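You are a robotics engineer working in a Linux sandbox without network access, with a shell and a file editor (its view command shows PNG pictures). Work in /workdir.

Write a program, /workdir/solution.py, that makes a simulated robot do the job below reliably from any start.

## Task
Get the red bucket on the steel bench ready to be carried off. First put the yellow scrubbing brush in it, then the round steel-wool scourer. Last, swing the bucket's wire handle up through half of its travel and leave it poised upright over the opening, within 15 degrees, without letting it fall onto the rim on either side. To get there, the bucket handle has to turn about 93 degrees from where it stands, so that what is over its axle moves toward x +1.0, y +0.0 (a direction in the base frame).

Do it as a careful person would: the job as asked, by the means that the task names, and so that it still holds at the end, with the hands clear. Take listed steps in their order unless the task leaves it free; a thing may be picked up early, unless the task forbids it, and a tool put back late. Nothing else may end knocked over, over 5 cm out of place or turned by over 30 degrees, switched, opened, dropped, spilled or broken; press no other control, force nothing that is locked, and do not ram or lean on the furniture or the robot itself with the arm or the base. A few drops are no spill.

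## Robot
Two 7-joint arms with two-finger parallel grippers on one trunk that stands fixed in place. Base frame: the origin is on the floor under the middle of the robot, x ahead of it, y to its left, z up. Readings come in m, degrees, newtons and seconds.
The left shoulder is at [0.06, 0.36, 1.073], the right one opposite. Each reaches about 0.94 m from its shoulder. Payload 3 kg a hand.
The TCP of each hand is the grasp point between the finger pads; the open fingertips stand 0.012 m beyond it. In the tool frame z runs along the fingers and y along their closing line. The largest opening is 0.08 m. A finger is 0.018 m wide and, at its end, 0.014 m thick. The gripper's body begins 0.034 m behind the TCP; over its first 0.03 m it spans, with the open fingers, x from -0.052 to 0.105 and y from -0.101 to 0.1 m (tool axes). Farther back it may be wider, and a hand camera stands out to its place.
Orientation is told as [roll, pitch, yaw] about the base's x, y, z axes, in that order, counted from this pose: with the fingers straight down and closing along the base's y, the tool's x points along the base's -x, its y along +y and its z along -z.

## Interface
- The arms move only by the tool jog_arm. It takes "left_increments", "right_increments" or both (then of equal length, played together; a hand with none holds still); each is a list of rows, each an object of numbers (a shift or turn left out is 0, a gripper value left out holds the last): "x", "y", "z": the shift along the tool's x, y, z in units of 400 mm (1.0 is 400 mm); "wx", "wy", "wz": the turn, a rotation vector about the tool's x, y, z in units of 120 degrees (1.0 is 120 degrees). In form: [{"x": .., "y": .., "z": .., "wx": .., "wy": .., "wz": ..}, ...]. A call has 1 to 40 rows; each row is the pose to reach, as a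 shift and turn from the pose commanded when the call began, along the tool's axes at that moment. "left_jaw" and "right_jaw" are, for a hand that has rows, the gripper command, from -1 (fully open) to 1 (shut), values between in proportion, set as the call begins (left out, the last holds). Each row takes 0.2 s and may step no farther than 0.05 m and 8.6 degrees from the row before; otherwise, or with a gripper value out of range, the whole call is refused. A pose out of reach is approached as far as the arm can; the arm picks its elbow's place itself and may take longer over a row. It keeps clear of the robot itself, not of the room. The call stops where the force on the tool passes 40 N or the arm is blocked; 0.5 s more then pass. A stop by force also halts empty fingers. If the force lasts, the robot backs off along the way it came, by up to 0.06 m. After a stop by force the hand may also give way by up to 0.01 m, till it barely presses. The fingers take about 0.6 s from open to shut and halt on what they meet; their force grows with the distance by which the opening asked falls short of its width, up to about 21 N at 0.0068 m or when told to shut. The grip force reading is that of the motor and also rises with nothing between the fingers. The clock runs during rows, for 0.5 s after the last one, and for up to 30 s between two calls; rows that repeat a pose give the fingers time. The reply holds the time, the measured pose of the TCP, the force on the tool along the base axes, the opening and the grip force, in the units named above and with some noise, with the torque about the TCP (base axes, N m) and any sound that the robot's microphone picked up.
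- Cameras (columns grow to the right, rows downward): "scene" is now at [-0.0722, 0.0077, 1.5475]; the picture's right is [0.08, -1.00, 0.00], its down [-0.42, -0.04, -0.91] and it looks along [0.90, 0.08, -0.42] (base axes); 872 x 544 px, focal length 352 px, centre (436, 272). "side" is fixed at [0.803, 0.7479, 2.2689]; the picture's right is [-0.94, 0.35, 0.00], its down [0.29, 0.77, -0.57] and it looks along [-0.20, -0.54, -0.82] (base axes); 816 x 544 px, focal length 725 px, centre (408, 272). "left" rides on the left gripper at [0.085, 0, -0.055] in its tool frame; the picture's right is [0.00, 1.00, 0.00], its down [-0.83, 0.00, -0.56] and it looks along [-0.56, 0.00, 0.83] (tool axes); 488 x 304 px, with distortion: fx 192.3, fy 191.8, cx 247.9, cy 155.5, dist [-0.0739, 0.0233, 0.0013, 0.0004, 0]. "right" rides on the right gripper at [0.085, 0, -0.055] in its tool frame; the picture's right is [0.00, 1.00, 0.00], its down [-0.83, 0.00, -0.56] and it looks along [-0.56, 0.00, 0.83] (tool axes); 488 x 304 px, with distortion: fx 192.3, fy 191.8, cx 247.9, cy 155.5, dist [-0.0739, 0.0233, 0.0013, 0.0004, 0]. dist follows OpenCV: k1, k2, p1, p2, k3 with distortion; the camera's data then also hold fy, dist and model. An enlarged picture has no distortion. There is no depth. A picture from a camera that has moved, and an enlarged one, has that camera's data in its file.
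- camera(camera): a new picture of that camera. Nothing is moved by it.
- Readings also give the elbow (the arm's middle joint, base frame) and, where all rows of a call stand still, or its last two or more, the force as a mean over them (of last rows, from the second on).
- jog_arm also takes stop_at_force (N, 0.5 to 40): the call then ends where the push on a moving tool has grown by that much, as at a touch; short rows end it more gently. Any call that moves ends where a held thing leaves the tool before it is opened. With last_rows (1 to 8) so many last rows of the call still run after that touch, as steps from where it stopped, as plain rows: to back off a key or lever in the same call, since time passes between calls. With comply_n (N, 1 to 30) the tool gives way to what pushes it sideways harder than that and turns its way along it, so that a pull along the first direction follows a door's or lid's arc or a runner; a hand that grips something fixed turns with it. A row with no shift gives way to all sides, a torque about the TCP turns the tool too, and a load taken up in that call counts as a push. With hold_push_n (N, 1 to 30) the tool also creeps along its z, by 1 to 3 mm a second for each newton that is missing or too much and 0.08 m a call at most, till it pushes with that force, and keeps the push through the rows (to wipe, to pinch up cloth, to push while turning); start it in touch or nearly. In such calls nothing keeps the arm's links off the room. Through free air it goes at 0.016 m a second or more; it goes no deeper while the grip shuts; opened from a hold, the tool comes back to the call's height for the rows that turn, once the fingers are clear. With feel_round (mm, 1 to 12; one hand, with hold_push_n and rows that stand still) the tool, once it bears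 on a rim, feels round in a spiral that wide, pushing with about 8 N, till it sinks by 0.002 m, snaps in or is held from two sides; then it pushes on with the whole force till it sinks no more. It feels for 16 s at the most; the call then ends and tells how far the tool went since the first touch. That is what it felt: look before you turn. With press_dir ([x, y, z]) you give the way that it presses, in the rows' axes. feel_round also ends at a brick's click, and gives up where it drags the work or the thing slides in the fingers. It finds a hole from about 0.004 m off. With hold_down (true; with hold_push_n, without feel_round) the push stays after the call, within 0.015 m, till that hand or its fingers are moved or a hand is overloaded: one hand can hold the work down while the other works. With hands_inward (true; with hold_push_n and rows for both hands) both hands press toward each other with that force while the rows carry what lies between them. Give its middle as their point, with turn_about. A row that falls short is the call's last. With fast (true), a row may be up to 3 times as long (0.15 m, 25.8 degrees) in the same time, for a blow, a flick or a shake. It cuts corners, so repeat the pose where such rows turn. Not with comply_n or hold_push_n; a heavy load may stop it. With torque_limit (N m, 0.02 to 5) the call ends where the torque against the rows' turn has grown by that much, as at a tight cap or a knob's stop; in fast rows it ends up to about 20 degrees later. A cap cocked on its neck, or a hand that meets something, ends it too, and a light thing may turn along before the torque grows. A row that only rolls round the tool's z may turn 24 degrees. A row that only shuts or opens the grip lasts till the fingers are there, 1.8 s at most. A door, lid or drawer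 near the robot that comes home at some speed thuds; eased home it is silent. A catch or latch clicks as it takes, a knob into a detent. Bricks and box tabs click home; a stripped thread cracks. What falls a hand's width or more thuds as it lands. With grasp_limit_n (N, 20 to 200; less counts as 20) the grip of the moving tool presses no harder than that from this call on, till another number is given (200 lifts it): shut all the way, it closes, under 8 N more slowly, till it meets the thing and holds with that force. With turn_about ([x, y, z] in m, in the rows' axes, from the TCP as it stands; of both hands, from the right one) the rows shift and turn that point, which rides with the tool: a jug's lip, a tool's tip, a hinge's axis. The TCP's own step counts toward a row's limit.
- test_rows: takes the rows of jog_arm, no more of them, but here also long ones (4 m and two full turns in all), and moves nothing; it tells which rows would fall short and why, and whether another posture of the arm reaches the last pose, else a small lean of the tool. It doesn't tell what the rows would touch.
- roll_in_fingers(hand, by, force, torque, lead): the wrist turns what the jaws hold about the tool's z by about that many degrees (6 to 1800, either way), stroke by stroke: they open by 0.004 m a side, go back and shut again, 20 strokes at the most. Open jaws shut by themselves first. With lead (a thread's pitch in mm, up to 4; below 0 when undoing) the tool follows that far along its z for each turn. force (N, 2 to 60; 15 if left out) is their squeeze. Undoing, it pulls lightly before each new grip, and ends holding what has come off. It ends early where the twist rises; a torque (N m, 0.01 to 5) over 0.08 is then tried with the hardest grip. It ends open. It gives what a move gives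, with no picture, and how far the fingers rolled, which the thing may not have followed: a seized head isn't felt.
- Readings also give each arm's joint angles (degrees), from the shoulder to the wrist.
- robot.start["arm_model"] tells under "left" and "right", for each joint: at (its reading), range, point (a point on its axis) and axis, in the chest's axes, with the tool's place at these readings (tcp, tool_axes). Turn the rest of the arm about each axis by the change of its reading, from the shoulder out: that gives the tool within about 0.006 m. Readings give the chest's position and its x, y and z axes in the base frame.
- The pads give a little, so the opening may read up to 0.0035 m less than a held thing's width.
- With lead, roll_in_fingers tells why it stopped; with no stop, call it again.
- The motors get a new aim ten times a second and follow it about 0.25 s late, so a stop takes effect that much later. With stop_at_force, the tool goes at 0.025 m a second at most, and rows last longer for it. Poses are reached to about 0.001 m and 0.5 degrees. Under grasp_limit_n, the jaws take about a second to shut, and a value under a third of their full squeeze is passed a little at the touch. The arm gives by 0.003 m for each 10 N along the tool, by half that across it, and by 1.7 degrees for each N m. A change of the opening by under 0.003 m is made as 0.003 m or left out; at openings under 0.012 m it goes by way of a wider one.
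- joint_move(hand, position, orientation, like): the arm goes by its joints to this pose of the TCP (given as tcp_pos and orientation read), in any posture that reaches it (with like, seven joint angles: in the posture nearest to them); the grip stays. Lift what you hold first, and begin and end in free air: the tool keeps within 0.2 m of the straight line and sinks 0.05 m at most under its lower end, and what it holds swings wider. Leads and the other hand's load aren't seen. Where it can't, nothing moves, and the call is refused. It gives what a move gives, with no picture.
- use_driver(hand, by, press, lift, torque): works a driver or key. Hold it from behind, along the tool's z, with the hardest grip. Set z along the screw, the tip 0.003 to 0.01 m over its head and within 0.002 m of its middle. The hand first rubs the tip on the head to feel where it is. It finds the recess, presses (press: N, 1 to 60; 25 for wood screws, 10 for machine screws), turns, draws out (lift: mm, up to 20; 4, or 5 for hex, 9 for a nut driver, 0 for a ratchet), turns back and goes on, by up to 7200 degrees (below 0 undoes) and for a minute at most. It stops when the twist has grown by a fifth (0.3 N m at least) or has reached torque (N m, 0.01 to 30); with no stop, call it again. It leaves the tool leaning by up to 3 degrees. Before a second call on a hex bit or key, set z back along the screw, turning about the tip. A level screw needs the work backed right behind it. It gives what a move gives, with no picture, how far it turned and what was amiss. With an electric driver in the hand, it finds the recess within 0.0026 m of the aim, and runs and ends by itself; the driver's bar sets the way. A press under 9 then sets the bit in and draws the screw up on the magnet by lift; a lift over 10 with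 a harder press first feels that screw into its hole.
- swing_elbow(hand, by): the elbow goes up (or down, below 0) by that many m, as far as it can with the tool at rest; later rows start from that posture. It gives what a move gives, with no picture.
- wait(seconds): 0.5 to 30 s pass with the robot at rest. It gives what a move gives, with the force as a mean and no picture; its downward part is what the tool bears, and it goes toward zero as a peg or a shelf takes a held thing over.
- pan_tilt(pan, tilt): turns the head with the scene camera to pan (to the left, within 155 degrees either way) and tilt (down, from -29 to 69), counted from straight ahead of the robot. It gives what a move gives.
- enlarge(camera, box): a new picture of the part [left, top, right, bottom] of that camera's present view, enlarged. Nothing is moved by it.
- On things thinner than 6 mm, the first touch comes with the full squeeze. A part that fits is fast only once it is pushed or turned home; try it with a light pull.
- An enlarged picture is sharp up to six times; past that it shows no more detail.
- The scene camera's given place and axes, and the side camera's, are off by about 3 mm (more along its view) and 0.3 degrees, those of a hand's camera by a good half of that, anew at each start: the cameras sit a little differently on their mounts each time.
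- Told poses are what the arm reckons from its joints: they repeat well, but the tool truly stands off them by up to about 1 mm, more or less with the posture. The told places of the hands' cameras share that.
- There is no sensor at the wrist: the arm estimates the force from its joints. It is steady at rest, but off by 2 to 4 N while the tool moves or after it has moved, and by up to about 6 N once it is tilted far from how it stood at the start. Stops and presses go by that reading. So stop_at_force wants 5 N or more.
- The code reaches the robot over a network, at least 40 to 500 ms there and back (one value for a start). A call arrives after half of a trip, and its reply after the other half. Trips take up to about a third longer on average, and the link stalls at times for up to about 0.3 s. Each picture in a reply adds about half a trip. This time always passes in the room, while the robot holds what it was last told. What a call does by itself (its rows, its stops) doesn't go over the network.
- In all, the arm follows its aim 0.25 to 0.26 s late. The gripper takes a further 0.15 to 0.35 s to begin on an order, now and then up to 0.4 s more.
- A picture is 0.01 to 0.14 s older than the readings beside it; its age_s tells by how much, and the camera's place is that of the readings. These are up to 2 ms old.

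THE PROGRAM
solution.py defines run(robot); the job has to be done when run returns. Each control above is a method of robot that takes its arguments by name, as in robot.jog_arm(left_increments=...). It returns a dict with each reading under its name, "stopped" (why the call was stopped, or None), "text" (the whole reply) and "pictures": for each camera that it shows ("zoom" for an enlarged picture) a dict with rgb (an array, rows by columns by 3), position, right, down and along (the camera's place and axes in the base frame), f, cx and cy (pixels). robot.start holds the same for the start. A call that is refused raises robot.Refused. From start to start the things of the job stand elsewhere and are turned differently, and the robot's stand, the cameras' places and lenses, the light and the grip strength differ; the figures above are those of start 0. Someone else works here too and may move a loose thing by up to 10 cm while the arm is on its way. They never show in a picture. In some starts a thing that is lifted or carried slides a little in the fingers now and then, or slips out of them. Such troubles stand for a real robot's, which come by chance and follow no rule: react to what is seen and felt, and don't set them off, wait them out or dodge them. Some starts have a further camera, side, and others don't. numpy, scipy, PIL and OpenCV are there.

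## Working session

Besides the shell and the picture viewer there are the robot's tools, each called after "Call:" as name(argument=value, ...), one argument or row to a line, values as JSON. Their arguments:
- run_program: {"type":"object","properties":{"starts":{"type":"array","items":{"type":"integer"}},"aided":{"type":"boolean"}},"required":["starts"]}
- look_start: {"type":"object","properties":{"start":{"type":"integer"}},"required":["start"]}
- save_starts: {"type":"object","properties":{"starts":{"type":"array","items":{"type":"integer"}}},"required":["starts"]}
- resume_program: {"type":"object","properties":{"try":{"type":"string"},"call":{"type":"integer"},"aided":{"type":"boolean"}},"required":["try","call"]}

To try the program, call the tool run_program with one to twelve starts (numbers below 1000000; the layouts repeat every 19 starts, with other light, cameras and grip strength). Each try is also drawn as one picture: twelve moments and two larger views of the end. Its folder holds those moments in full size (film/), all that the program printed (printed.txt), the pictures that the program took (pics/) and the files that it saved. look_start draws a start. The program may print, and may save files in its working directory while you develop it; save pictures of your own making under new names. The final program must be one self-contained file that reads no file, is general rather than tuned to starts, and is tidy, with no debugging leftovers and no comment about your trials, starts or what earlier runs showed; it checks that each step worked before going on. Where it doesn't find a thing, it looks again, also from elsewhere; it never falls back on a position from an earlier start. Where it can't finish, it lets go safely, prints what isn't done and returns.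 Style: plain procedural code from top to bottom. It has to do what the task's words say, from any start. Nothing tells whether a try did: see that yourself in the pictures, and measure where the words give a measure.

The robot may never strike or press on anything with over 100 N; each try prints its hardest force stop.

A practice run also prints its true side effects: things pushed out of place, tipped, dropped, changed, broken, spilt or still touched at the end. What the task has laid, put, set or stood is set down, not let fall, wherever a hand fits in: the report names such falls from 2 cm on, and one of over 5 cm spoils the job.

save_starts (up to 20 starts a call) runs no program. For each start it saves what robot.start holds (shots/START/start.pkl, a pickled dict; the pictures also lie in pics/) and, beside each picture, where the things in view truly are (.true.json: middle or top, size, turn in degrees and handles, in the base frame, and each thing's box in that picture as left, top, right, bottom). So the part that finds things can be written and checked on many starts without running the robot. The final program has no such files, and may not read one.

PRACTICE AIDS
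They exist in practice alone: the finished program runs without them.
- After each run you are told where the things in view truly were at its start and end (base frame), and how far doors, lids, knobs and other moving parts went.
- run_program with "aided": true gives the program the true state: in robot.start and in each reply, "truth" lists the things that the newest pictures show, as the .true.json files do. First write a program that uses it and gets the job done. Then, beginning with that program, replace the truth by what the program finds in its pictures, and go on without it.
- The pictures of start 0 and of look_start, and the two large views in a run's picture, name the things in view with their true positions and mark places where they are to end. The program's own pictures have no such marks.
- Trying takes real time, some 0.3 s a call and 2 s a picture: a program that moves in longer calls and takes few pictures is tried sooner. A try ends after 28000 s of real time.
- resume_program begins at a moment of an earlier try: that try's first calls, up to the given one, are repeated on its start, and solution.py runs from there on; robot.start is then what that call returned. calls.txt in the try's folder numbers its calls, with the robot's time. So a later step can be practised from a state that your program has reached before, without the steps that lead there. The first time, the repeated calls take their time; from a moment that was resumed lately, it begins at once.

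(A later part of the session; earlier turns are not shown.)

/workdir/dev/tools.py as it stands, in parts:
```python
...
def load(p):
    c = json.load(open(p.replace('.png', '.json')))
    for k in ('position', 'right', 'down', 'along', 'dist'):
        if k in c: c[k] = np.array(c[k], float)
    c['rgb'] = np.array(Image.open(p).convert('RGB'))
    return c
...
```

Call:
run_program(
  starts=[14,15,16,17,18,19,20,22,25,26,27,29],
  aided=true,
)

```text
start 14: the program ran to its end; ended at 189 s after 71 calls; force stops 0; side effects: none; picture: runs/009_start14/film.png
truly, at the start (base frame, m): scrubbing brush middle [0.588, -0.267, 0.897], turned 136.0 degrees; bucket middle [0.655, 0.049, 0.987], turned -90.0 degrees; steel scourer middle [0.695, 0.296, 0.872], turned 6.0 degrees; bucket handle middle [0.522, 0.049, 1.093], turned to 93.0 degrees (shut 93.0, open -93.0)
truly, at the end (base frame, m): scrubbing brush middle [0.636, 0.054, 0.901], turned 10.0 degrees; bucket middle [0.655, 0.049, 0.987], turned -90.0 degrees; steel scourer middle [0.635, -0.02, 0.891], turned -4.0 degrees; bucket handle middle [0.651, 0.049, 1.233], turned to 1.7 degrees (shut 93.0, open -93.0)
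truly, parts that move: bucket handle turns from 93 (shut) to -93 (open) degrees: 93 at the start, 1.7 to 93 on the way, 1.7 at the end; utensil drawer slides from 0 (shut) to 400 (open) mm: 0 at the start, 0 to 0 on the way, 0 at the end; towel drawer slides from 0 (shut) to 400 (open) mm: 0 at the start, 0 to 0 on the way, 0 at the end; dish soap pump slides from 0 (shut) to 20 (open) mm: -0 at the start, -0 to -0 on the way, -0 at the end
The brush and the scourer are in the bucket, and its handle stands upright.

start 15: the program ran to its end; ended at 182 s after 74 calls; force stops 0; side effects: none; picture: runs/009_start15/film.png
truly, at the start (base frame, m): scrubbing brush middle [0.613, -0.57, 0.897], turned 150.0 degrees; bucket middle [0.705, -0.001, 0.987], turned -90.0 degrees; steel scourer middle [0.723, 0.186, 0.872], turned 75.0 degrees; bucket handle middle [0.572, -0.001, 1.093], turned to 93.0 degrees (shut 93.0, open -93.0)
truly, at the end (base frame, m): scrubbing brush middle [0.695, 0.002, 0.901], turned 16.0 degrees; bucket middle [0.705, -0.001, 0.987], turned -90.0 degrees; steel scourer middle [0.702, -0.056, 0.891], turned 168.0 degrees; bucket handle middle [0.706, -0.001, 1.233], turned to -0.5 degrees (shut 93.0, open -93.0)
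truly, parts that move: bucket handle turns from 93 (shut) to -93 (open) degrees: 93 at the start, -0.5 to 93 on the way, -0.5 at the end; cutlery drawer slides from 0 (shut) to 400 (open) mm: 0 at the start, 0 to 0 on the way, 0 at the end; utensil drawer slides from 0 (shut) to 400 (open) mm: 0 at the start, 0 to 0 on the way, 0 at the end; sanitiser pump slides from 0 (shut) to 20 (open) mm: -0 at the start, -0 to -0 on the way, -0 at the end; dish soap pump slides from 0 (shut) to 20 (open) mm: -0 at the start, -0 to -0 on the way, -0 at the end
The brush and the scourer are in the bucket, and its handle stands upright.

start 16: the program ran to its end; ended at 205 s after 76 calls; force stops 0; side effects: none; picture: runs/009_start16/film.png
truly, at the start (base frame, m): scrubbing brush middle [0.689, -0.383, 0.897], turned 163.0 degrees; bucket middle [0.755, 0.049, 0.987], turned -90.0 degrees; steel scourer middle [0.699, 0.255, 0.872], turned 33.0 degrees; bucket handle middle [0.622, 0.049, 1.093], turned to 93.0 degrees (shut 93.0, open -93.0)
truly, at the end (base frame, m): scrubbing brush middle [0.763, 0.071, 0.901], turned -6.0 degrees; bucket middle [0.755, 0.049, 0.987], turned -90.0 degrees; steel scourer middle [0.738, 0.013, 0.876], turned -112.0 degrees; bucket handle middle [0.754, 0.049, 1.233], turned to 0.4 degrees (shut 93.0, open -93.0)
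truly, parts that move: bucket handle turns from 93 (shut) to -93 (open) degrees: 93 at the start, 0.4 to 93 on the way, 0.4 at the end; utensil drawer slides from 0 (shut) to 400 (open) mm: 0 at the start, 0 to 0 on the way, 0 at the end; cutlery drawer slides from 0 (shut) to 400 (open) mm: 0 at the start, 0 to 0 on the way, 0 at the end; towel drawer slides from 0 (shut) to 400 (open) mm: 0 at the start, 0 to 0 on the way, 0 at the end
The brush and the scourer are in the bucket, and its handle stands upright.

start 17: the program ran to its end; ended at 201 s after 82 calls; force stops 0; side effects: none; picture: runs/009_start17/film.png
truly, at the start (base frame, m): scrubbing brush middle [0.582, -0.463, 0.897], turned 45.0 degrees; bucket middle [0.655, -0.001, 0.987], turned -90.0 degrees; steel scourer middle [0.751, 0.31, 0.872], turned 30.0 degrees; bucket handle middle [0.522, -0.001, 1.093], turned to 93.0 degrees (shut 93.0, open -93.0)
truly, at the end (base frame, m): scrubbing brush middle [0.65, 0.0, 0.901], turned -11.0 degrees; bucket middle [0.655, -0.001, 0.987], turned -90.0 degrees; steel scourer middle [0.64, -0.081, 0.895], turned 4.0 degrees; bucket handle middle [0.652, -0.001, 1.233], turned to 1.2 degrees (shut 93.0, open -93.0)
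truly, parts that move: bucket handle turns from 93 (shut) to -93 (open) degrees: 93 at the start, 1.2 to 93 on the way, 1.2 at the end; utensil drawer slides from 0 (shut) to 400 (open) mm: 0 at the start, 0 to 0 on the way, 0 at the end; cutlery drawer slides from 0 (shut) to 400 (open) mm: 0 at the start, 0 to 0 on the way, 0 at the end; towel drawer slides from 0 (shut) to 400 (open) mm: 0 at the start, 0 to 0 on the way, 0 at the end; dish soap pump slides from 0 (shut) to 20 (open) mm: -0 at the start, -0 to -0 on the way, -0 at the end
The brush and the scourer are in the bucket, and its handle stands upright.

start 18: the program ran to its end; ended at 166 s after 68 calls; force stops 0; side effects: none; picture: runs/009_start18/film.png
truly, at the start (base frame, m): scrubbing brush middle [0.616, -0.418, 0.897], turned -33.0 degrees; bucket middle [0.705, 0.049, 0.987], turned -90.0 degrees; steel scourer middle [0.577, 0.344, 0.872], turned 47.0 degrees; bucket handle middle [0.572, 0.049, 1.093], turned to 93.0 degrees (shut 93.0, open -93.0)
truly, at the end (base frame, m): scrubbing brush middle [0.698, 0.047, 0.901], turned 25.0 degrees; bucket middle [0.705, 0.049, 0.987], turned -90.0 degrees; steel scourer middle [0.735, 0.003, 0.891], turned -89.0 degrees; bucket handle middle [0.704, 0.049, 1.233], turned to 0.5 degrees (shut 93.0, open -93.0)
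truly, parts that move: bucket handle turns from 93 (shut) to -93 (open) degrees: 93 at the start, 0.5 to 93 on the way, 0.5 at the end; utensil drawer slides from 0 (shut) to 400 (open) mm: 0 at the start, 0 to 0 on the way, 0 at the end; cutlery drawer slides from 0 (shut) to 400 (open) mm: 0 at the start, 0 to 0 on the way, 0 at the end; dish soap pump slides from 0 (shut) to 20 (open) mm: -0 at the start, -0 to -0 on the way, -0 at the end
The brush and the scourer are in the bucket, and its handle stands upright.

start 19: the program ran to its end; ended at 207 s after 80 calls; force stops 0; side effects: none; picture: runs/009_start19/film.png
truly, at the start (base frame, m): scrubbing brush middle [0.69, -0.424, 0.897], turned -126.0 degrees; bucket middle [0.705, 0.099, 0.987], turned -90.0 degrees; steel scourer middle [0.591, 0.31, 0.872], turned -58.0 degrees; bucket handle middle [0.572, 0.099, 1.093], turned to 93.0 degrees (shut 93.0, open -93.0)
truly, at the end (base frame, m): scrubbing brush middle [0.705, 0.102, 0.901], turned -35.0 degrees; bucket middle [0.706, 0.099, 0.987], turned -90.0 degrees; steel scourer middle [0.648, 0.066, 0.892], turned -76.0 degrees; bucket handle middle [0.708, 0.099, 1.233], turned to -1.0 degrees (shut 93.0, open -93.0)
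truly, parts that move: bucket handle turns from 93 (shut) to -93 (open) degrees: 93 at the start, -1 to 93 on the way, -1 at the end; utensil drawer slides from 0 (shut) to 400 (open) mm: 0 at the start, 0 to 0 on the way, 0 at the end; cutlery drawer slides from 0 (shut) to 400 (open) mm: 0 at the start, 0 to 0 on the way, 0 at the end; dish soap pump slides from 0 (shut) to 20 (open) mm: -0 at the start, -0 to -0 on the way, -0 at the end; sanitiser pump slides from 0 (shut) to 20 (open) mm: -0 at the start, -0 to -0 on the way, -0 at the end
The brush and the scourer are in the bucket, and its handle stands upright.

start 20: the program ran to its end; ended at 682 s after 284 calls; force stops 0; side effects: none; picture: runs/009_start20/film.png
truly, at the start (base frame, m): scrubbing brush middle [0.854, -0.456, 0.897], turned 71.0 degrees; bucket middle [0.855, -0.051, 0.987], turned -90.0 degrees; steel scourer middle [0.748, 0.215, 0.872], turned -16.0 degrees; bucket handle middle [0.722, -0.051, 1.093], turned to 93.0 degrees (shut 93.0, open -93.0)
truly, at the end (base frame, m): scrubbing brush middle [0.865, -0.033, 0.901], turned -147.0 degrees; bucket middle [0.855, -0.051, 0.987], turned -90.0 degrees; steel scourer middle [0.747, 0.202, 0.872], turned -25.0 degrees; bucket handle middle [0.722, -0.051, 1.093], turned to 93.0 degrees (shut 93.0, open -93.0)
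truly, parts that move: bucket handle turns from 93 (shut) to -93 (open) degrees: 93 at the start, 93 to 93 on the way, 93 at the end; utensil drawer slides from 0 (shut) to 400 (open) mm: 0 at the start, 0 to 0 on the way, 0 at the end; sanitiser pump slides from 0 (shut) to 20 (open) mm: -0 at the start, -0 to -0 on the way, -0 at the end; towel drawer slides from 0 (shut) to 400 (open) mm: 0 at the start, 0 to 0 on the way, 0 at the end; cutlery drawer slides from 0 (shut) to 400 (open) mm: 0 at the start, 0 to 0 on the way, 0 at the end
Not done: put the scourer in the bucket; stand the handle upright.

start 22: the program ran to its end; ended at 201 s after 72 calls; force stops 0; side effects: none; picture: runs/009_start22/film.png
truly, at the start (base frame, m): scrubbing brush middle [0.742, -0.193, 0.897], turned 87.0 degrees; bucket middle [0.655, 0.049, 0.987], turned -90.0 degrees; steel scourer middle [0.743, 0.251, 0.872], turned -77.0 degrees; bucket handle middle [0.522, 0.049, 1.093], turned to 93.0 degrees (shut 93.0, open -93.0)
truly, at the end (base frame, m): scrubbing brush middle [0.643, 0.048, 0.901], turned -139.0 degrees; bucket middle [0.655, 0.049, 0.987], turned -90.0 degrees; steel scourer middle [0.69, 0.009, 0.892], turned 57.0 degrees; bucket handle middle [0.651, 0.049, 1.233], turned to 1.9 degrees (shut 93.0, open -93.0)
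truly, parts that move: bucket handle turns from 93 (shut) to -93 (open) degrees: 93 at the start, 1.9 to 93 on the way, 1.9 at the end; dish soap pump slides from 0 (shut) to 20 (open) mm: -0 at the start, -0 to -0 on the way, -0 at the end; sanitiser pump slides from 0 (shut) to 20 (open) mm: -0 at the start, -0 to -0 on the way, -0 at the end; utensil drawer slides from 0 (shut) to 400 (open) mm: 0 at the start, 0 to 0 on the way, 0 at the end; towel drawer slides from 0 (shut) to 400 (open) mm: 0 at the start, 0 to 0 on the way, 0 at the end
The brush and the scourer are in the bucket, and its handle stands upright.

start 25: the program ran to its end; ended at 159 s after 71 calls; force stops 0; side effects: none; picture: runs/009_start25/film.png
truly, at the start (base frame, m): scrubbing brush middle [0.747, -0.383, 0.897], turned -6.0 degrees; bucket middle [0.805, 0.099, 0.987], turned -90.0 degrees; steel scourer middle [0.942, 0.395, 0.872], turned 50.0 degrees; bucket handle middle [0.672, 0.099, 1.093], turned to 93.0 degrees (shut 93.0, open -93.0)
truly, at the end (base frame, m): scrubbing brush middle [0.803, 0.065, 0.885], turned 162.0 degrees; bucket middle [0.805, 0.099, 0.987], turned -90.0 degrees; steel scourer middle [0.803, 0.164, 0.876], turned -38.0 degrees; bucket handle middle [0.805, 0.099, 1.233], turned to 0.2 degrees (shut 93.0, open -93.0)
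truly, parts that move: bucket handle turns from 93 (shut) to -93 (open) degrees: 93 at the start, 0.2 to 93 on the way, 0.2 at the end; utensil drawer slides from 0 (shut) to 400 (open) mm: 0 at the start, 0 to 0 on the way, 0 at the end; cutlery drawer slides from 0 (shut) to 400 (open) mm: 0 at the start, 0 to 0 on the way, 0 at the end
The brush and the scourer are in the bucket, and its handle stands upright.

start 26: the program ran to its end; ended at 191 s after 79 calls; force stops 0; side effects: none; picture: runs/009_start26/film.png
truly, at the start (base frame, m): scrubbing brush middle [0.55, -0.288, 0.897], turned -146.0 degrees; bucket middle [0.655, 0.049, 0.987], turned -90.0 degrees; steel scourer middle [0.521, 0.133, 0.872], turned 151.0 degrees; bucket handle middle [0.522, 0.049, 1.093], turned to 93.0 degrees (shut 93.0, open -93.0)
truly, at the end (base frame, m): scrubbing brush middle [0.64, 0.063, 0.901], turned 7.0 degrees; bucket middle [0.655, 0.049, 0.987], turned -90.0 degrees; steel scourer middle [0.61, -0.018, 0.893], turned 161.0 degrees; bucket handle middle [0.652, 0.049, 1.233], turned to 1.4 degrees (shut 93.0, open -93.0)
truly, parts that move: bucket handle turns from 93 (shut) to -93 (open) degrees: 93 at the start, 1.4 to 93 on the way, 1.4 at the end; utensil drawer slides from 0 (shut) to 400 (open) mm: 0 at the start, 0 to 0 on the way, 0 at the end; towel drawer slides from 0 (shut) to 400 (open) mm: 0 at the start, 0 to 0 on the way, 0 at the end
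The brush and the scourer are in the bucket, and its handle stands upright.

start 27: the program ran to its end; ended at 197 s after 83 calls; force stops 1, the hardest at 41 N; side effects: none; picture: runs/009_start27/film.png
truly, at the start (base frame, m): scrubbing brush middle [0.688, -0.366, 0.897], turned 64.0 degrees; bucket middle [0.755, 0.1, 0.987], turned -90.0 degrees; steel scourer middle [0.645, 0.193, 0.872], turned 105.0 degrees; bucket handle middle [0.623, 0.1, 1.093], turned to 93.0 degrees (shut 93.0, open -93.0)
truly, at the end (base frame, m): scrubbing brush middle [0.766, 0.117, 0.901], turned -156.0 degrees; bucket middle [0.756, 0.1, 0.987], turned -90.0 degrees; steel scourer middle [0.783, 0.034, 0.891], turned -76.0 degrees; bucket handle middle [0.754, 0.1, 1.233], turned to 0.6 degrees (shut 93.0, open -93.0)
truly, parts that move: bucket handle turns from 93 (shut) to -93 (open) degrees: 93 at the start, 0.6 to 93 on the way, 0.6 at the end; utensil drawer slides from 0 (shut) to 400 (open) mm: 0 at the start, 0 to 0 on the way, 0 at the end; cutlery drawer slides from 0 (shut) to 400 (open) mm: 0 at the start, 0 to 0 on the way, 0 at the end; dish soap pump slides from 0 (shut) to 20 (open) mm: -0 at the start, -0 to -0 on the way, -0 at the end
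The brush and the scourer are in the bucket, and its handle stands upright.

start 29: the program ran to its end; ended at 185 s after 74 calls; force stops 0; side effects: none; picture: runs/009_start29/film.png
truly, at the start (base frame, m): scrubbing brush middle [0.761, -0.402, 0.897], turned 151.0 degrees; bucket middle [0.805, 0.149, 0.987], turned -90.0 degrees; steel scourer middle [0.93, 0.448, 0.872], turned -86.0 degrees; bucket handle middle [0.672, 0.149, 1.093], turned to 93.0 degrees (shut 93.0, open -93.0)
truly, at the end (base frame, m): scrubbing brush middle [0.807, 0.197, 0.901], turned 2.0 degrees; bucket middle [0.805, 0.15, 0.987], turned -90.0 degrees; steel scourer middle [0.791, 0.131, 0.876], turned 3.0 degrees; bucket handle middle [0.805, 0.15, 1.233], turned to 0.3 degrees (shut 93.0, open -93.0)
truly, parts that move: bucket handle turns from 93 (shut) to -93 (open) degrees: 93 at the start, 0.3 to 93 on the way, 0.3 at the end; cutlery drawer slides from 0 (shut) to 400 (open) mm: 0 at the start, 0 to 0 on the way, 0 at the end; utensil drawer slides from 0 (shut) to 400 (open) mm: 0 at the start, 0 to 0 on the way, 0 at the end
The brush and the scourer are in the bucket, and its handle stands upright.
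```

```bash
cd /workdir; sed -n '/stow... the scourer/,$p' runs/009_start20/out.txt | cut -c1-230 | head -120
```

```text
stow... the scourer
  find_on_bench... the scourer
    #39 t86 joint_move right  [0.6944, -0.349, 1.3094] F [-1.2, 0.8, -0.6] w 0.0797  
    #40 t89 joint_move right  [0.4617, -0.5064, 1.3532] F [-1.5, -0.3, 0.2] w 0.0797  
    fit_bucket (<view 18>) [0.8552, -0.0592, 0.8552] -> [0.8553, -0.0591, 0.8552]
    recognise the scourer (<view 19>, <view 20>, <view 21>) [0.8538, -0.0532, 0.8552] 0.7500 -> {middle [0.7488, 0.2073, 0.8727], yaw 0.0000, roll 0.0000, match 0.8981}
  find_on_bench -> {middle [0.7488, 0.2073, 0.8727], yaw 0.0000, roll 0.0000, match 0.8981}
  pick_up... the scourer
    plan_grasp left {point [0.7488, 0.2073, 0.8777], bar None, opening 0.0800} () -> {price 0.0235, fault 0.0000, arm left}
    #45 t94 jog_arm left 3 [0.4619, 0.5062, 1.3536] F [-0.3, -0.5, 0.6] w 0.0799  
    #46 t97 joint_move left  [0.7406, 0.2131, 1.1741] F [-1.7, 0.8, -0.3] w 0.0799  
    fit_bucket (<view 22>) [0.8552, -0.0592, 0.8552] -> [0.8557, -0.0597, 0.8552]
    approach... the scourer
      recognise the scourer (<view 23>) [0.7488, 0.2073, 0.8552] 0.1600 -> {middle [0.7476, 0.2151, 0.8727], yaw 0.0000, roll 0.0000, match 0.9678}
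    approach -> ({middle [0.7476, 0.2151, 0.8727], yaw 0.0000, roll 0.0000, match 0.9678}, False)
    #49 t99 jog_arm left 1 [0.7401, 0.2117, 1.1729] F [-2.0, 1.3, 0.2] w 0.0799  
    plan_grasp left {point [0.7476, 0.2151, 0.8777], bar None, opening 0.0800} () -> {price 0.0240, fault 0.0000, arm left}
    #50 t102 jog_arm left 3 [0.74, 0.2118, 1.173] F [-2.2, 1.3, 0.3] w 0.0799  
    #51 t103 joint_move left  [0.7518, 0.2146, 1.1732] F [-0.9, 0.6, -0.1] w 0.0799  
    fit_bucket (<view 24>) [0.8552, -0.0592, 0.8552] -> [0.8558, -0.0598, 0.8552]
    approach... the scourer
      recognise the scourer (<view 25>) [0.7476, 0.2151, 0.8552] 0.1600 -> {middle [0.7464, 0.2152, 0.8727], yaw 0.0000, roll 0.0000, match 0.9897}
      #54 t114 jog_arm left 12 [0.7468, 0.2152, 0.9383] F [-0.9, -0.3, 0.3] w 0.0799  
      recognise the scourer (<view 26>) [0.7464, 0.2152, 0.8552] 0.1600 -> {middle [0.7473, 0.2144, 0.8727], yaw 0.0000, roll 0.0000, match 0.9788}
      #56 t117 jog_arm left 4 [0.7475, 0.2138, 0.8776] F [-1.1, 0.6, 1.1] w 0.0799  
      recognise the scourer (<view 27>) [0.7473, 0.2144, 0.8552] 0.1600 -> {middle [0.7434, 0.2133, 0.8727], yaw 0.0000, roll 0.0000, match 0.7574}
    approach -> ({middle [0.7473, 0.2144, 0.8727], yaw 0.0000, roll 0.0000, match 0.9788}, True)
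       TRUTH steel scourer [0.747, 0.213, 0.873] -17.0 0 
    #58 t119 jog_arm left 6 [0.7474, 0.2139, 0.8773] F [-1.1, 0.6, 1.1] w 0.0416  
       TRUTH steel scourer [0.752, 0.213, 1.168] -17.0 1 
    #59 t123 jog_arm left 16 [0.7519, 0.2141, 1.1725] F [0.6, -0.1, -0.7] w 0.0402  
  pick_up -> {price 0.0240, fault 0.0000, arm left, opening 0.0800}
  lower_into_bucket...
    plan_lowering left <(6, 4)> <(10, 3)> -> {price 0.2565, fault 0.0000, arm left}
       TRUTH steel scourer [0.795, 0.103, 1.176] -108.0 15 
    #60 t130 joint_move left  [0.7945, 0.1036, 1.1808] F [0.8, -1.1, -0.2] w 0.0402  
    !! REFUSED joint_move it found no way there; nothing moved
       TRUTH steel scourer [0.809, 0.047, 1.175] -152.0 20 
    #62 t132 joint_move left  [0.808, 0.0479, 1.1789] F [-1.2, -0.1, 0.2] w 0.0402  
       TRUTH steel scourer [0.815, -0.012, 1.176] 161.0 26 
    #63 t133 joint_move left  [0.813, -0.0105, 1.1803] F [0.8, 1.6, -0.1] w 0.0402  
    fit_bucket (<view 28>) [0.8552, -0.0592, 0.8552] -> [0.8553, -0.059, 0.8552]
       TRUTH steel scourer [0.808, -0.023, 1.1] 161.0 19 
    #65 t138 jog_arm left 9 [0.8062, -0.0218, 1.1045] F [-0.2, -0.6, 0.6] w 0.0402  
       TRUTH steel scourer [0.815, -0.012, 1.174] 161.0 26 
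    #66 t140 jog_arm left 9 [0.8132, -0.0103, 1.1786] F [0.3, -0.8, 0.6] w 0.0402  
    plan_lowering left <(6, 4)> <(10, 3)> -> {price 0.2565, fault 0.0000, arm left}
       TRUTH steel scourer [0.815, -0.012, 1.175] 161.0 26 
    fit_bucket (<view 29>) [0.8552, -0.0592, 0.8552] -> [0.8553, -0.0591, 0.8552]
       TRUTH steel scourer [0.809, -0.024, 1.099] 161.0 19 
    #68 t146 jog_arm left 9 [0.8073, -0.023, 1.1037] F [0.4, -0.3, 0.5] w 0.0402  
       TRUTH steel scourer [0.815, -0.012, 1.176] 160.0 26 
    #69 t148 jog_arm left 9 [0.8129, -0.0101, 1.1802] F [2.3, -0.6, 0.6] w 0.0402  
    plan_lowering left <(6, 4)> <(10, 3)> -> {price 0.2565, fault 0.0000, arm left}
       TRUTH steel scourer [0.815, -0.011, 1.176] 160.0 26 
    #70 t151 joint_move left  [0.8127, -0.0099, 1.1801] F [2.1, -0.6, 0.8] w 0.0402  
    fit_bucket (<view 30>) [0.8552, -0.0592, 0.8552] -> [0.8552, -0.059, 0.8552]
       TRUTH steel scourer [0.808, -0.023, 1.099] 161.0 19 
    #72 t155 jog_arm left 9 [0.8068, -0.0221, 1.1036] F [-0.2, -1.2, 1.3] w 0.0402  
       TRUTH steel scourer [0.815, -0.011, 1.176] 161.0 26 
    #73 t158 jog_arm left 9 [0.8126, -0.01, 1.1796] F [-0.2, -0.5, 0.6] w 0.0402  
    plan_lowering left <(6, 4)> <(10, 3)> -> {price 0.2565, fault 0.0000, arm left}
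       TRUTH steel scourer [0.814, -0.012, 1.176] 161.0 26 
    #74 t160 joint_move left  [0.8125, -0.0101, 1.1801] F [-0.5, -0.2, 0.6] w 0.0402  
    fit_bucket (<view 31>) [0.8552, -0.0592, 0.8552] -> [0.8553, -0.059, 0.8552]
       TRUTH steel scourer [0.809, -0.024, 1.1] 161.0 19 
    #76 t164 jog_arm left 9 [0.8074, -0.0225, 1.1038] F [0.6, 0.2, 1.6] w 0.0402  
       TRUTH steel scourer [0.815, -0.011, 1.176] 161.0 26 
    #77 t167 jog_arm left 9 [0.8129, -0.0096, 1.1796] F [-0.8, -1.5, 1.0] w 0.0402  
    put_back...
      !! REFUSED joint_move it found no way there; nothing moved
         TRUTH steel scourer [0.808, 0.044, 1.175] -152.0 20 
      #79 t172 joint_move left  [0.8068, 0.0455, 1.1791] F [0.5, -0.9, 1.4] w 0.0402  
         TRUTH steel scourer [0.795, 0.101, 1.176] -108.0 15 
      #80 t174 joint_move left  [0.7943, 0.1021, 1.181] F [0.4, -1.0, -0.3] w 0.0402  
         TRUTH steel scourer [0.752, 0.214, 1.168] -17.0 2 
      #81 t176 joint_move left  [0.7521, 0.2155, 1.1731] F [-0.5, -1.4, 1.5] w 0.0402  
         TRUTH steel scourer [0.748, 0.213, 0.873] -17.0 0 
      #82 t189 jog_arm left 16 [0.7486, 0.2142, 0.8779] F [-0.6, -0.1, 0.6] w 0.04  
         TRUTH steel scourer [0.749, 0.213, 0.872] -18.0 0 
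      #83 t191 jog_arm left 6 [0.7487, 0.2142, 0.8779] F [-0.6, -0.1, 0.7] w 0.0799  
      #84 t194 jog_arm left 16 [0.7506, 0.2147, 1.1732] F [-0.3, 0.5, 1.3] w 0.0799  
    put_back -> None
  lower_into_bucket -> False
  #85 t196 jog_arm left 3 [0.7504, 0.2147, 1.1733] F [0.2, 1.1, 0.6] w 0.0799  
  find_in_bucket... the scourer left
    plan_look left [0.8538, -0.0532, 0.8552] <(3, 3)> -> {price 0.1008, fault 0.0000, arm left}
    #86 t199 joint_move left  [0.8256, 0.1207, 1.1842] F [0.0, 0.2, 0.6] w 0.0799  
    #87 t202 joint_move left  [0.8592, 0.007, 1.2151] F [1.0, -1.4, 1.6] w 0.0799  
    fit_bucket (<view 32>) [0.8538, -0.0532, 0.8552] -> [0.8555, -0.0517, 0.8552]
    recognise the scourer (<view 33>) [0.8549, -0.0522, 0.8592] 0.0900 -> {middle [0.7781, -0.0476, 0.8767], yaw 0.0000, roll 0.0000, match 0.0396}
    recognise the scourer (<view 33>) [0.8549, -0.0522, 0.8952] 0.0900 -> {middle [0.7901, -0.0774, 0.9127], yaw 0.0000, roll 0.0000, match 0.0358}
    recognise the scourer (<view 33>) [0.8549, -0.0522, 0.9402] 0.0900 -> {middle [0.795, -0.0556, 0.9577], yaw 0.0000, roll 0.0000, match 0.0446}
  find_in_bucket -> None
  find_on_bench... the scourer
    #90 t206 joint_move left  [0.7441, 0.3359, 1.334] F [-0.7, -1.6, 1.8] w 0.0799  
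    #91 t209 joint_move left  [0.4621, 0.5062, 1.354] F [0.4, -0.1, 0.6] w 0.0799  
    fit_bucket (<view 34>) [0.8552, -0.0592, 0.8552] -> [0.8553, -0.059, 0.8552]
    recognise the scourer (<view 35>, <view 36>, <view 37>) [0.8549, -0.0522, 0.8552] 0.7500 -> {middle [0.7493, 0.2063, 0.8727], yaw 0.0000, roll 0.0000, match 0.9092}
  find_on_bench -> {middle [0.7493, 0.2063, 0.8727], yaw 0.0000, roll 0.0000, match 0.9092}
  pick_up... the scourer
    plan_grasp left {point [0.7493, 0.2063, 0.8777], bar None, opening 0.0800} () -> {price 0.0234, fault 0.0000, arm left}
    #96 t214 jog_arm left 3 [0.4623, 0.506, 1.3541] F [0.4, -0.2, 0.7] w 0.0799  
    #97 t217 joint_move left  [0.7411, 0.213, 1.1742] F [-0.1, 0.7, -0.6] w 0.0799  
    fit_bucket (<view 38>) [0.8552, -0.0592, 0.8552] -> [0.8556, -0.0596, 0.8552]
    approach... the scourer
      recognise the scourer (<view 39>) [0.7493, 0.2063, 0.8552] 0.1600 -> {middle [0.7467, 0.2133, 0.8727], yaw 0.0000, roll 0.0000, match 0.9713}
    approach -> ({middle [0.7467, 0.2133, 0.8727], yaw 0.0000, roll 0.0000, match 0.9713}, False)
    #100 t218 jog_arm left 1 [0.7405, 0.2119, 1.1724] F [0.0, -0.2, 0.3] w 0.0799  
    plan_grasp left {point [0.7467, 0.2133, 0.8777], bar None, opening 0.0800} () -> {price 0.0238, fault 0.0000, arm left}
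    #101 t222 jog_arm left 3 [0.7404, 0.2109, 1.1725] F [-0.1, -0.4, -0.4] w 0.0799  
    #102 t223 joint_move left  [0.747, 0.2191, 1.1729] F [-1.0, 0.5, 1.0] w 0.0799  
    fit_bucket (<view 40>) [0.8552, -0.0592, 0.8552] -> [0.8557, -0.0596, 0.8552]
    approach... the scourer
      recognise the scourer (<view 41>) [0.7467, 0.2133, 0.8552] 0.1600 -> {middle [0.7463, 0.2129, 0.8727], yaw 0.0000, roll 0.0000, match 0.9562}
      #105 t234 jog_arm left 12 [0.7471, 0.2128, 0.9383] F [-1.2, -1.5, 0.5] w 0.0799  
      recognise the scourer (<view 42>) [0.7463, 0.2129, 0.8552] 0.1600 -> {middle [0.7478, 0.212, 0.8727], yaw 0.0000, roll 0.0000, match 0.9566}
      #107 t237 jog_arm left 4 [0.7473, 0.212, 0.8774] F [-0.4, 0.4, 0.3] w 0.0799  
      recognise the scourer (<view 43>) [0.7478, 0.212, 0.8552] 0.1600 -> {middle [0.7439, 0.2123, 0.8727], yaw 0.0000, roll 0.0000, match 0.7490}
    approach -> ({middle [0.7478, 0.212, 0.8727], yaw 0.0000, roll 0.0000, match 0.9566}, True)
```

```bash
cd /workdir; grep -n -B14 -A25 '!! [^R]' runs/009_start27/out.txt | cut -c1-260; for d in runs/009_*; do echo == $d; grep -E '!!|approach ->|heard' $d/out.txt | cut -c1-200 | head -14; done
```

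```text
84-    plan_grasp left {point [0.6473, 0.197, 0.8794], bar None, opening 0.0800} () -> {price 0.1018, fault 0.0000, arm left}
85-    #49 t107 joint_move right  [0.6226, -0.217, 1.2845] F [0.0, 0.0, -0.8] w 0.0799  
86-    #50 t110 joint_move right  [0.4623, -0.5061, 1.3531] F [1.3, -1.0, 1.0] w 0.0799  
87-    #51 t112 jog_arm left 3 [0.4622, 0.5061, 1.3538] F [2.6, -0.9, 0.5] w 0.0799  
88-    #52 t114 joint_move left  [0.5653, 0.243, 1.1791] F [0.0, -2.7, 0.3] w 0.0799  
89-    fit_bucket (<view 24>) [0.7544, 0.0939, 0.8569] -> [0.7549, 0.0942, 0.8569]
90-    approach... the scourer
91-      recognise the scourer (<view 25>) [0.6473, 0.197, 0.8569] 0.1600 -> {middle [0.6464, 0.193, 0.8744], yaw 0.0000, roll 0.0000, match 0.9212}
92-      #55 t126 jog_arm left 12 [0.6169, 0.2062, 0.9325] F [0.0, -1.2, -2.7] w 0.0799  
93-      recognise the scourer (<view 26>) [0.6464, 0.193, 0.8569] 0.1600 -> {middle [0.6413, 0.1949, 0.8744], yaw 0.0000, roll 0.0000, match 0.8510}
94-      #57 t129 jog_arm left 4 [0.6373, 0.1967, 0.879] F [-0.9, -1.8, 0.4] w 0.0799  
95-      recognise the scourer (<view 27>) [0.6413, 0.1949, 0.8569] 0.1600 -> {middle [0.6306, 0.1974, 0.8744], yaw 0.0000, roll 0.0000, match 0.9420}
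96-    approach -> ({middle [0.6413, 0.1949, 0.8744], yaw 0.0000, roll 0.0000, match 0.8510}, True)
97-       TRUTH steel scourer [0.649, 0.193, 0.875] 116.0 3 
98:    #59 t132 jog_arm left 6 [0.6376, 0.197, 0.8814] F [1.6, -0.1, -0.9] w 0.0394 !! stopped in row 6 (left hand): the force on the tool passed its limit at 41 N (the readings are from after the stop); the commanded pose is now the measured one 
99-       TRUTH steel scourer [0.569, 0.234, 1.172] 115.0 12 
100-    #60 t136 jog_arm left 16 [0.5586, 0.2394, 1.1797] F [-1.2, -1.9, -1.1] w 0.0384  
101-  pick_up -> {price 0.1018, fault 0.0000, arm left, opening 0.0800}
102-  lower_into_bucket...
103-    plan_lowering left <(6, 4)> <(10, 3)> -> {price 0.1290, fault 0.0000, arm left}
104-       TRUTH steel scourer [0.792, 0.085, 1.17] 104.0 7 
105-    #61 t141 joint_move left  [0.7809, 0.0914, 1.1761] F [-0.5, -2.4, -1.2] w 0.0384  
106-    fit_bucket (<view 28>) [0.7544, 0.0939, 0.8569] -> [0.7543, 0.0944, 0.8569]
107-       TRUTH steel scourer [0.781, 0.083, 0.975] 100.0 18 
108-    #63 t150 jog_arm left 9 [0.7734, 0.0881, 0.9856] F [-0.6, -2.2, 0.7] w 0.0384  
109-    fit_bucket (<view 29>) [0.7544, 0.0939, 0.8569] -> [0.755, 0.0945, 0.8569]
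110-       TRUTH scrubbing brush [0.766, 0.118, 0.901] -157.0 0 
111-       TRUTH steel scourer [0.783, 0.034, 0.891] -76.0 130 
112-    #65 t153 jog_arm left 6 [0.7735, 0.0882, 0.9856] F [0.4, -1.9, -0.4] w 0.0799  
113-    #66 t155 jog_arm left 9 [0.78, 0.0923, 1.1759] F [2.0, -1.1, -2.5] w 0.0799  
114-  lower_into_bucket -> True
115-  #67 t156 jog_arm left 3 [0.7798, 0.0922, 1.1761] F [1.7, -1.6, -2.5] w 0.0799  
116-  find_in_bucket... the scourer left
117-    plan_look left [0.7554, 0.0995, 0.8569] <(3, 3)> -> {price 0.0717, fault 0.0000, arm left}
118-    #68 t159 joint_move left  [0.8288, 0.1311, 1.2182] F [0.1, -2.2, -2.7] w 0.0799  
119-    fit_bucket (<view 30>) [0.7554, 0.0995, 0.8569] -> [0.7551, 0.0997, 0.8569]
120-    recognise the scourer (<view 31>) [0.7552, 0.0996, 0.8609] 0.0900 -> {middle [0.7852, 0.0313, 0.8784], yaw 0.0000, roll 0.0000, match 0.9368}
121-    recognise the scourer (<view 31>) [0.7552, 0.0996, 0.8969] 0.0900 -> {middle [0.7836, 0.0374, 0.9144], yaw 0.0000, roll 0.0000, match 0.8939}
122-    recognise the scourer (<view 31>) [0.7552, 0.0996, 0.9419] 0.0900 -> {middle [0.7821, 0.0447, 0.9594], yaw 0.0000, roll 0.0000, match 0.6699}
123-  find_in_bucket -> {middle [0.7852, 0.0313, 0.8784], yaw 0.0000, roll 0.0000, match 0.9368}
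== runs/009_start14
    approach -> ({middle [0.5846, -0.2619, 0.9014], yaw 2.3714, roll 0.0000, match 0.9410}, True)
    approach -> ({middle [0.6936, 0.2966, 0.8769], yaw 0.0000, roll 0.0000, match 0.9717}, True)
== runs/009_start15
    approach -> ({middle [0.6157, -0.5682, 0.8952], yaw 2.6068, roll 0.0000, match 0.8428}, False)
    approach -> ({middle [0.6133, -0.5672, 0.8964], yaw 2.6205, roll 0.0000, match 0.8533}, True)
    approach -> ({middle [0.7207, 0.184, 0.8705], yaw 0.0000, roll 0.0000, match 0.7746}, True)
== runs/009_start16
    approach -> ({middle [0.6914, -0.385, 0.8974], yaw 2.8497, roll 0.0000, match 0.8425}, False)
    approach -> ({middle [0.6892, -0.3837, 0.8978], yaw 2.8524, roll 0.0000, match 0.8378}, True)
    approach -> ({middle [0.6972, 0.2526, 0.8725], yaw 0.0000, roll 0.0000, match 0.9726}, True)
== runs/009_start17
    approach -> ({middle [0.6067, -0.4119, 0.8963], yaw 0.8254, roll 0.0000, match 0.9183}, False)
    approach -> ({middle [0.619, -0.3938, 0.8956], yaw 0.8094, roll 0.0000, match 0.8741}, False)
    approach -> ({middle [0.6162, -0.3948, 0.8964], yaw 0.8176, roll 0.0000, match 0.8515}, True)
    approach -> ({middle [0.749, 0.31, 0.8718], yaw 0.0000, roll 0.0000, match 0.9253}, True)
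== runs/009_start18
    approach -> ({middle [0.6128, -0.4149, 0.8977], yaw 5.7194, roll 0.0000, match 0.9186}, True)
    approach -> ({middle [0.5737, 0.3429, 0.8727], yaw 0.0000, roll 0.0000, match 0.9717}, True)
== runs/009_start19
    approach -> ({middle [0.691, -0.4259, 0.8932], yaw 4.0919, roll 0.0000, match 0.8518}, True)
    approach -> ({middle [0.593, 0.3102, 0.8689], yaw 0.0000, roll 0.0000, match 0.9337}, True)
== runs/009_start20
    approach -> ({middle [0.8539, -0.4564, 0.8972], yaw 1.2366, roll 0.0000, match 0.9264}, False)
    approach -> ({middle [0.8515, -0.4583, 0.8977], yaw 1.2364, roll 0.0000, match 0.8418}, True)
    approach -> ({middle [0.7476, 0.2151, 0.8727], yaw 0.0000, roll 0.0000, match 0.9678}, False)
    approach -> ({middle [0.7473, 0.2144, 0.8727], yaw 0.0000, roll 0.0000, match 0.9788}, True)
    !! REFUSED joint_move it found no way there; nothing moved
      !! REFUSED joint_move it found no way there; nothing moved
    approach -> ({middle [0.7467, 0.2133, 0.8727], yaw 0.0000, roll 0.0000, match 0.9713}, False)
    approach -> ({middle [0.7478, 0.212, 0.8727], yaw 0.0000, roll 0.0000, match 0.9566}, True)
    !! REFUSED joint_move it found no way there; nothing moved
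      !! REFUSED joint_move it found no way there; nothing moved
    approach -> ({middle [0.7465, 0.211, 0.8727], yaw 0.0000, roll 0.0000, match 0.9479}, False)
    approach -> ({middle [0.7473, 0.2092, 0.8727], yaw 0.0000, roll 0.0000, match 0.9641}, True)
    approach -> ({middle [0.747, 0.2074, 0.8727], yaw 0.0000, roll 0.0000, match 0.9229}, False)
    approach -> ({middle [0.748, 0.2068, 0.8727], yaw 0.0000, roll 0.0000, match 0.9887}, True)
== runs/009_start22
    approach -> ({middle [0.7399, -0.1955, 0.8982], yaw 1.5330, roll 0.0000, match 0.8901}, True)
    approach -> ({middle [0.7438, 0.251, 0.8748], yaw 0.0000, roll 0.0000, match 0.9439}, True)
== runs/009_start25
    approach -> ({middle [0.7461, -0.3808, 0.8966], yaw -0.1146, roll 0.0000, match 0.8891}, True)
    #26 t59 jog_arm right 6 [0.7954, 0.1222, 1.0788] F [0.5, 0.3, -0.3] w 0.0524  ['heard: thud']
    approach -> ({middle [0.939, 0.3938, 0.8726], yaw 0.0000, roll 0.0000, match 0.8807}, True)
== runs/009_start26
    approach -> ({middle [0.6165, -0.2691, 0.8992], yaw 3.7307, roll 0.0000, match 0.9062}, False)
    approach -> ({middle [0.6184, -0.2694, 0.8997], yaw 3.7311, roll 0.0000, match 0.8617}, True)
    approach -> ({middle [0.5163, 0.1382, 0.8762], yaw 0.0000, roll 0.0000, match 0.9742}, True)
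== runs/009_start27
    approach -> ({middle [0.6869, -0.3627, 0.8983], yaw 1.1062, roll 0.0000, match 0.8746}, False)
    approach -> ({middle [0.6853, -0.3653, 0.898], yaw 1.1107, roll 0.0000, match 0.8454}, True)
    approach -> ({middle [0.6473, 0.197, 0.8744], yaw 0.0000, roll 0.0000, match 0.9307}, False)
    approach -> ({middle [0.6413, 0.1949, 0.8744], yaw 0.0000, roll 0.0000, match 0.8510}, True)
    #59 t132 jog_arm left 6 [0.6376, 0.197, 0.8814] F [1.6, -0.1, -0.9] w 0.0394 !! stopped in row 6 (left hand): the force on the tool passed its limit at 41 N (the readings are from after the stop);
== runs/009_start29
    approach -> ({middle [0.7593, -0.4027, 0.8999], yaw 2.6259, roll 0.0000, match 0.8765}, True)
    !! REFUSED joint_move it found no way there; nothing moved
    #28 t69 jog_arm right 6 [0.7684, 0.1494, 1.0985] F [2.3, 1.6, 2.3] w 0.0517  ['heard: thud']
    approach -> ({middle [0.9299, 0.4477, 0.8759], yaw 0.0000, roll 0.0000, match 0.8988}, True)
```

```bash
cd /workdir; cat dev/pv.py dev/lib.py; python dev/pv.py viz/a.png 2 640 009_start27:25,26,27,28; python - <<'E'
import pickle
L=pickle.load(open('/workdir/runs/009_start27/log.pkl','rb'))
for i in (25,26,27,28): print(L[i][0],L[i][1],L[i][4]['left_tcp_pos'],L[i][4]['left_orientation'],L[i][4]['left_joint angles'],L[i][3]['steel scourer']['centre'])
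E
grep -n -B3 -A3 'TRUTH steel' runs/009_start27/out.txt | head -40 | cut -c1-200
```

```text
# pv.py out cols w run:id run:id ...  -> sheet of logged views
exec(open('/workdir/dev/lib.py').read())
out,cols,w=sys.argv[1],int(sys.argv[2]),int(sys.argv[3]); it=[]; C={}
for a in sys.argv[4:]:
    run_,ids=a.split(':')
    L=C.setdefault(run_,pickle.load(open('/workdir/runs/%s/log.pkl'%run_,'rb')))
    for i in ids.split(','): e=L[int(i)]; it.append((run_+' '+e[0]+' '+e[1],e[2]['rgb']))
sheet(it,out,cols,w)
import sys,pickle,json,time,glob,re
from PIL import Image, ImageDraw
for f in ('p1_head','p2_plan','p3_move','p4_see','p5_find','p6_job'):
    try: src=open(f'/workdir/dev/{f}.py').read()
    except FileNotFoundError: continue
    exec(compile(src,f,'exec'))
np.set_printoptions(precision=4,suppress=True,linewidth=200)
def logs(pat,dirs=None):
    for d in dirs or sorted(glob.glob('/workdir/runs/*/log.pkl')):
        d=d.replace('/log.pkl','')
        for e in pickle.load(open(d+'/log.pkl','rb')):
            if re.search(pat,e[0]+' '+e[1]): yield (d.split('/')[-1]+' '+e[0]+' '+e[1],e[2],e[3],e[4])
def shots(cams=('scene',)):
    for d in sorted(glob.glob('/workdir/shots/*'),key=lambda d:int(d.split('/')[-1])):
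        s=pickle.load(open(d+'/start.pkl','rb')); T={}
        for f in glob.glob(d+'/pics/*.true.json'): T.update({t['name']:t for t in json.load(open(f))['things']})
        for c in cams: yield (d.split('/')[-1]+' '+c,s['pictures'][c],T,s)
def sheet(items,out,cols=5,w=380):
    h=int(w*0.624); W=Image.new('RGB',(cols*w,h*((len(items)+cols-1)//cols)))
    for k,(n,a) in enumerate(items):
        im=Image.fromarray(np.clip(a,0,255).astype(np.uint8)).resize((w,h),Image.LANCZOS); ImageDraw.Draw(im).text((3,3),n,fill=(0,255,0)); W.paste(im,((k%cols)*w,(k//cols)*h))
    W.save(out)
def edge(im,mask,col):
    cs,_=cv2.findContours(mask.astype(np.uint8),cv2.RETR_LIST,cv2.CHAIN_APPROX_NONE); cv2.drawContours(im,cs,-1,col,1)

def own_mask(view,balls):
    m=np.zeros(view['rgb'].shape[:2],np.uint8)
    d=(balls[:,:3]-view['position'])@view['axes'][2]
    balls=balls[d>balls[:,3]+0.01]
    S=unit(np.vstack([ring(np.cos(e),np.sin(e),8) for e in np.radians([-45,0,45])]+[[UP,-UP]]))
    return drawn(view,[b[:3]+b[3]*S for b in balls])
def prep(n,p,r):
    v=prepared(p); cam=n.split()[-1]
    v['own']=np.zeros(v['rgb'].shape[:2],bool)
    if cam in('left','right'):
        job={'reading':r}; pos,ax=pose_of(job,cam)
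        b=hand_balls(r[cam+'_width'])[-6:].copy(); b[:,3]+=0.003
        v['own']=own_mask(v,placed(b,pos,ax))
    return v
25 camera left [0.5653, 0.243, 1.1791] [-14.9, -15.1, -6.0] [-44.7, -25.1, 46.0, 123.9, 38.2, 64.7, -21.4] [0.645, 0.193, 0.872]
26 camera left [0.6169, 0.2062, 0.9325] [-10.2, -26.7, -7.1] [-27.0, 14.8, 39.8, 139.0, -8.9, 2.5, 8.9] [0.645, 0.193, 0.872]
27 camera left [0.6373, 0.1967, 0.879] [-10.1, -26.7, -6.6] [-9.4, 23.5, 21.8, 133.8, -13.9, -2.8, 13.7] [0.645, 0.193, 0.872]
28 camera scene [0.7809, 0.0914, 1.1761] [-2.9, -31.3, -21.4] [21.7, 22.0, -2.2, 84.1, 6.7, 42.9, -5.9] [0.792, 0.085, 1.17]
1-   TRUTH scrubbing brush [0.688, -0.366, 0.897] 64.0 0 
2-   TRUTH bucket [0.755, 0.1, 0.987] -90.0 0 
3:   TRUTH steel scourer [0.645, 0.193, 0.872] 105.0 0 
4-   TRUTH bucket handle [0.623, 0.1, 1.093] None None 93.0
5-#1 t2 joint_move left  [0.462, 0.5062, 1.3539] F [-0.4, -2.1, -1.1] w 0.0799  
6-#2 t4 joint_move right  [0.462, -0.5066, 1.3531] F [1.0, 1.3, 1.6] w 0.0799  
--
94-      #57 t129 jog_arm left 4 [0.6373, 0.1967, 0.879] F [-0.9, -1.8, 0.4] w 0.0799  
95-      recognise the scourer (<view 27>) [0.6413, 0.1949, 0.8569] 0.1600 -> {middle [0.6306, 0.1974, 0.8744], yaw 0.0000, roll 0.0000, match 0.9420}
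96-    approach -> ({middle [0.6413, 0.1949, 0.8744], yaw 0.0000, roll 0.0000, match 0.8510}, True)
97:       TRUTH steel scourer [0.649, 0.193, 0.875] 116.0 3 
98-    #59 t132 jog_arm left 6 [0.6376, 0.197, 0.8814] F [1.6, -0.1, -0.9] w 0.0394 !! stopped in row 6 (left hand): the force on the tool passed its limit at 41 N (the readings are from after the sto
99:       TRUTH steel scourer [0.569, 0.234, 1.172] 115.0 12 
100-    #60 t136 jog_arm left 16 [0.5586, 0.2394, 1.1797] F [-1.2, -1.9, -1.1] w 0.0384  
101-  pick_up -> {price 0.1018, fault 0.0000, arm left, opening 0.0800}
102-  lower_into_bucket...
103-    plan_lowering left <(6, 4)> <(10, 3)> -> {price 0.1290, fault 0.0000, arm left}
104:       TRUTH steel scourer [0.792, 0.085, 1.17] 104.0 7 
105-    #61 t141 joint_move left  [0.7809, 0.0914, 1.1761] F [-0.5, -2.4, -1.2] w 0.0384  
106-    fit_bucket (<view 28>) [0.7544, 0.0939, 0.8569] -> [0.7543, 0.0944, 0.8569]
107:       TRUTH steel scourer [0.781, 0.083, 0.975] 100.0 18 
108-    #63 t150 jog_arm left 9 [0.7734, 0.0881, 0.9856] F [-0.6, -2.2, 0.7] w 0.0384  
109-    fit_bucket (<view 29>) [0.7544, 0.0939, 0.8569] -> [0.755, 0.0945, 0.8569]
110-       TRUTH scrubbing brush [0.766, 0.118, 0.901] -157.0 0 
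111:       TRUTH steel scourer [0.783, 0.034, 0.891] -76.0 130 
112-    #65 t153 jog_arm left 6 [0.7735, 0.0882, 0.9856] F [0.4, -1.9, -0.4] w 0.0799  
113-    #66 t155 jog_arm left 9 [0.78, 0.0923, 1.1759] F [2.0, -1.1, -2.5] w 0.0799  
114-  lower_into_bucket -> True
```

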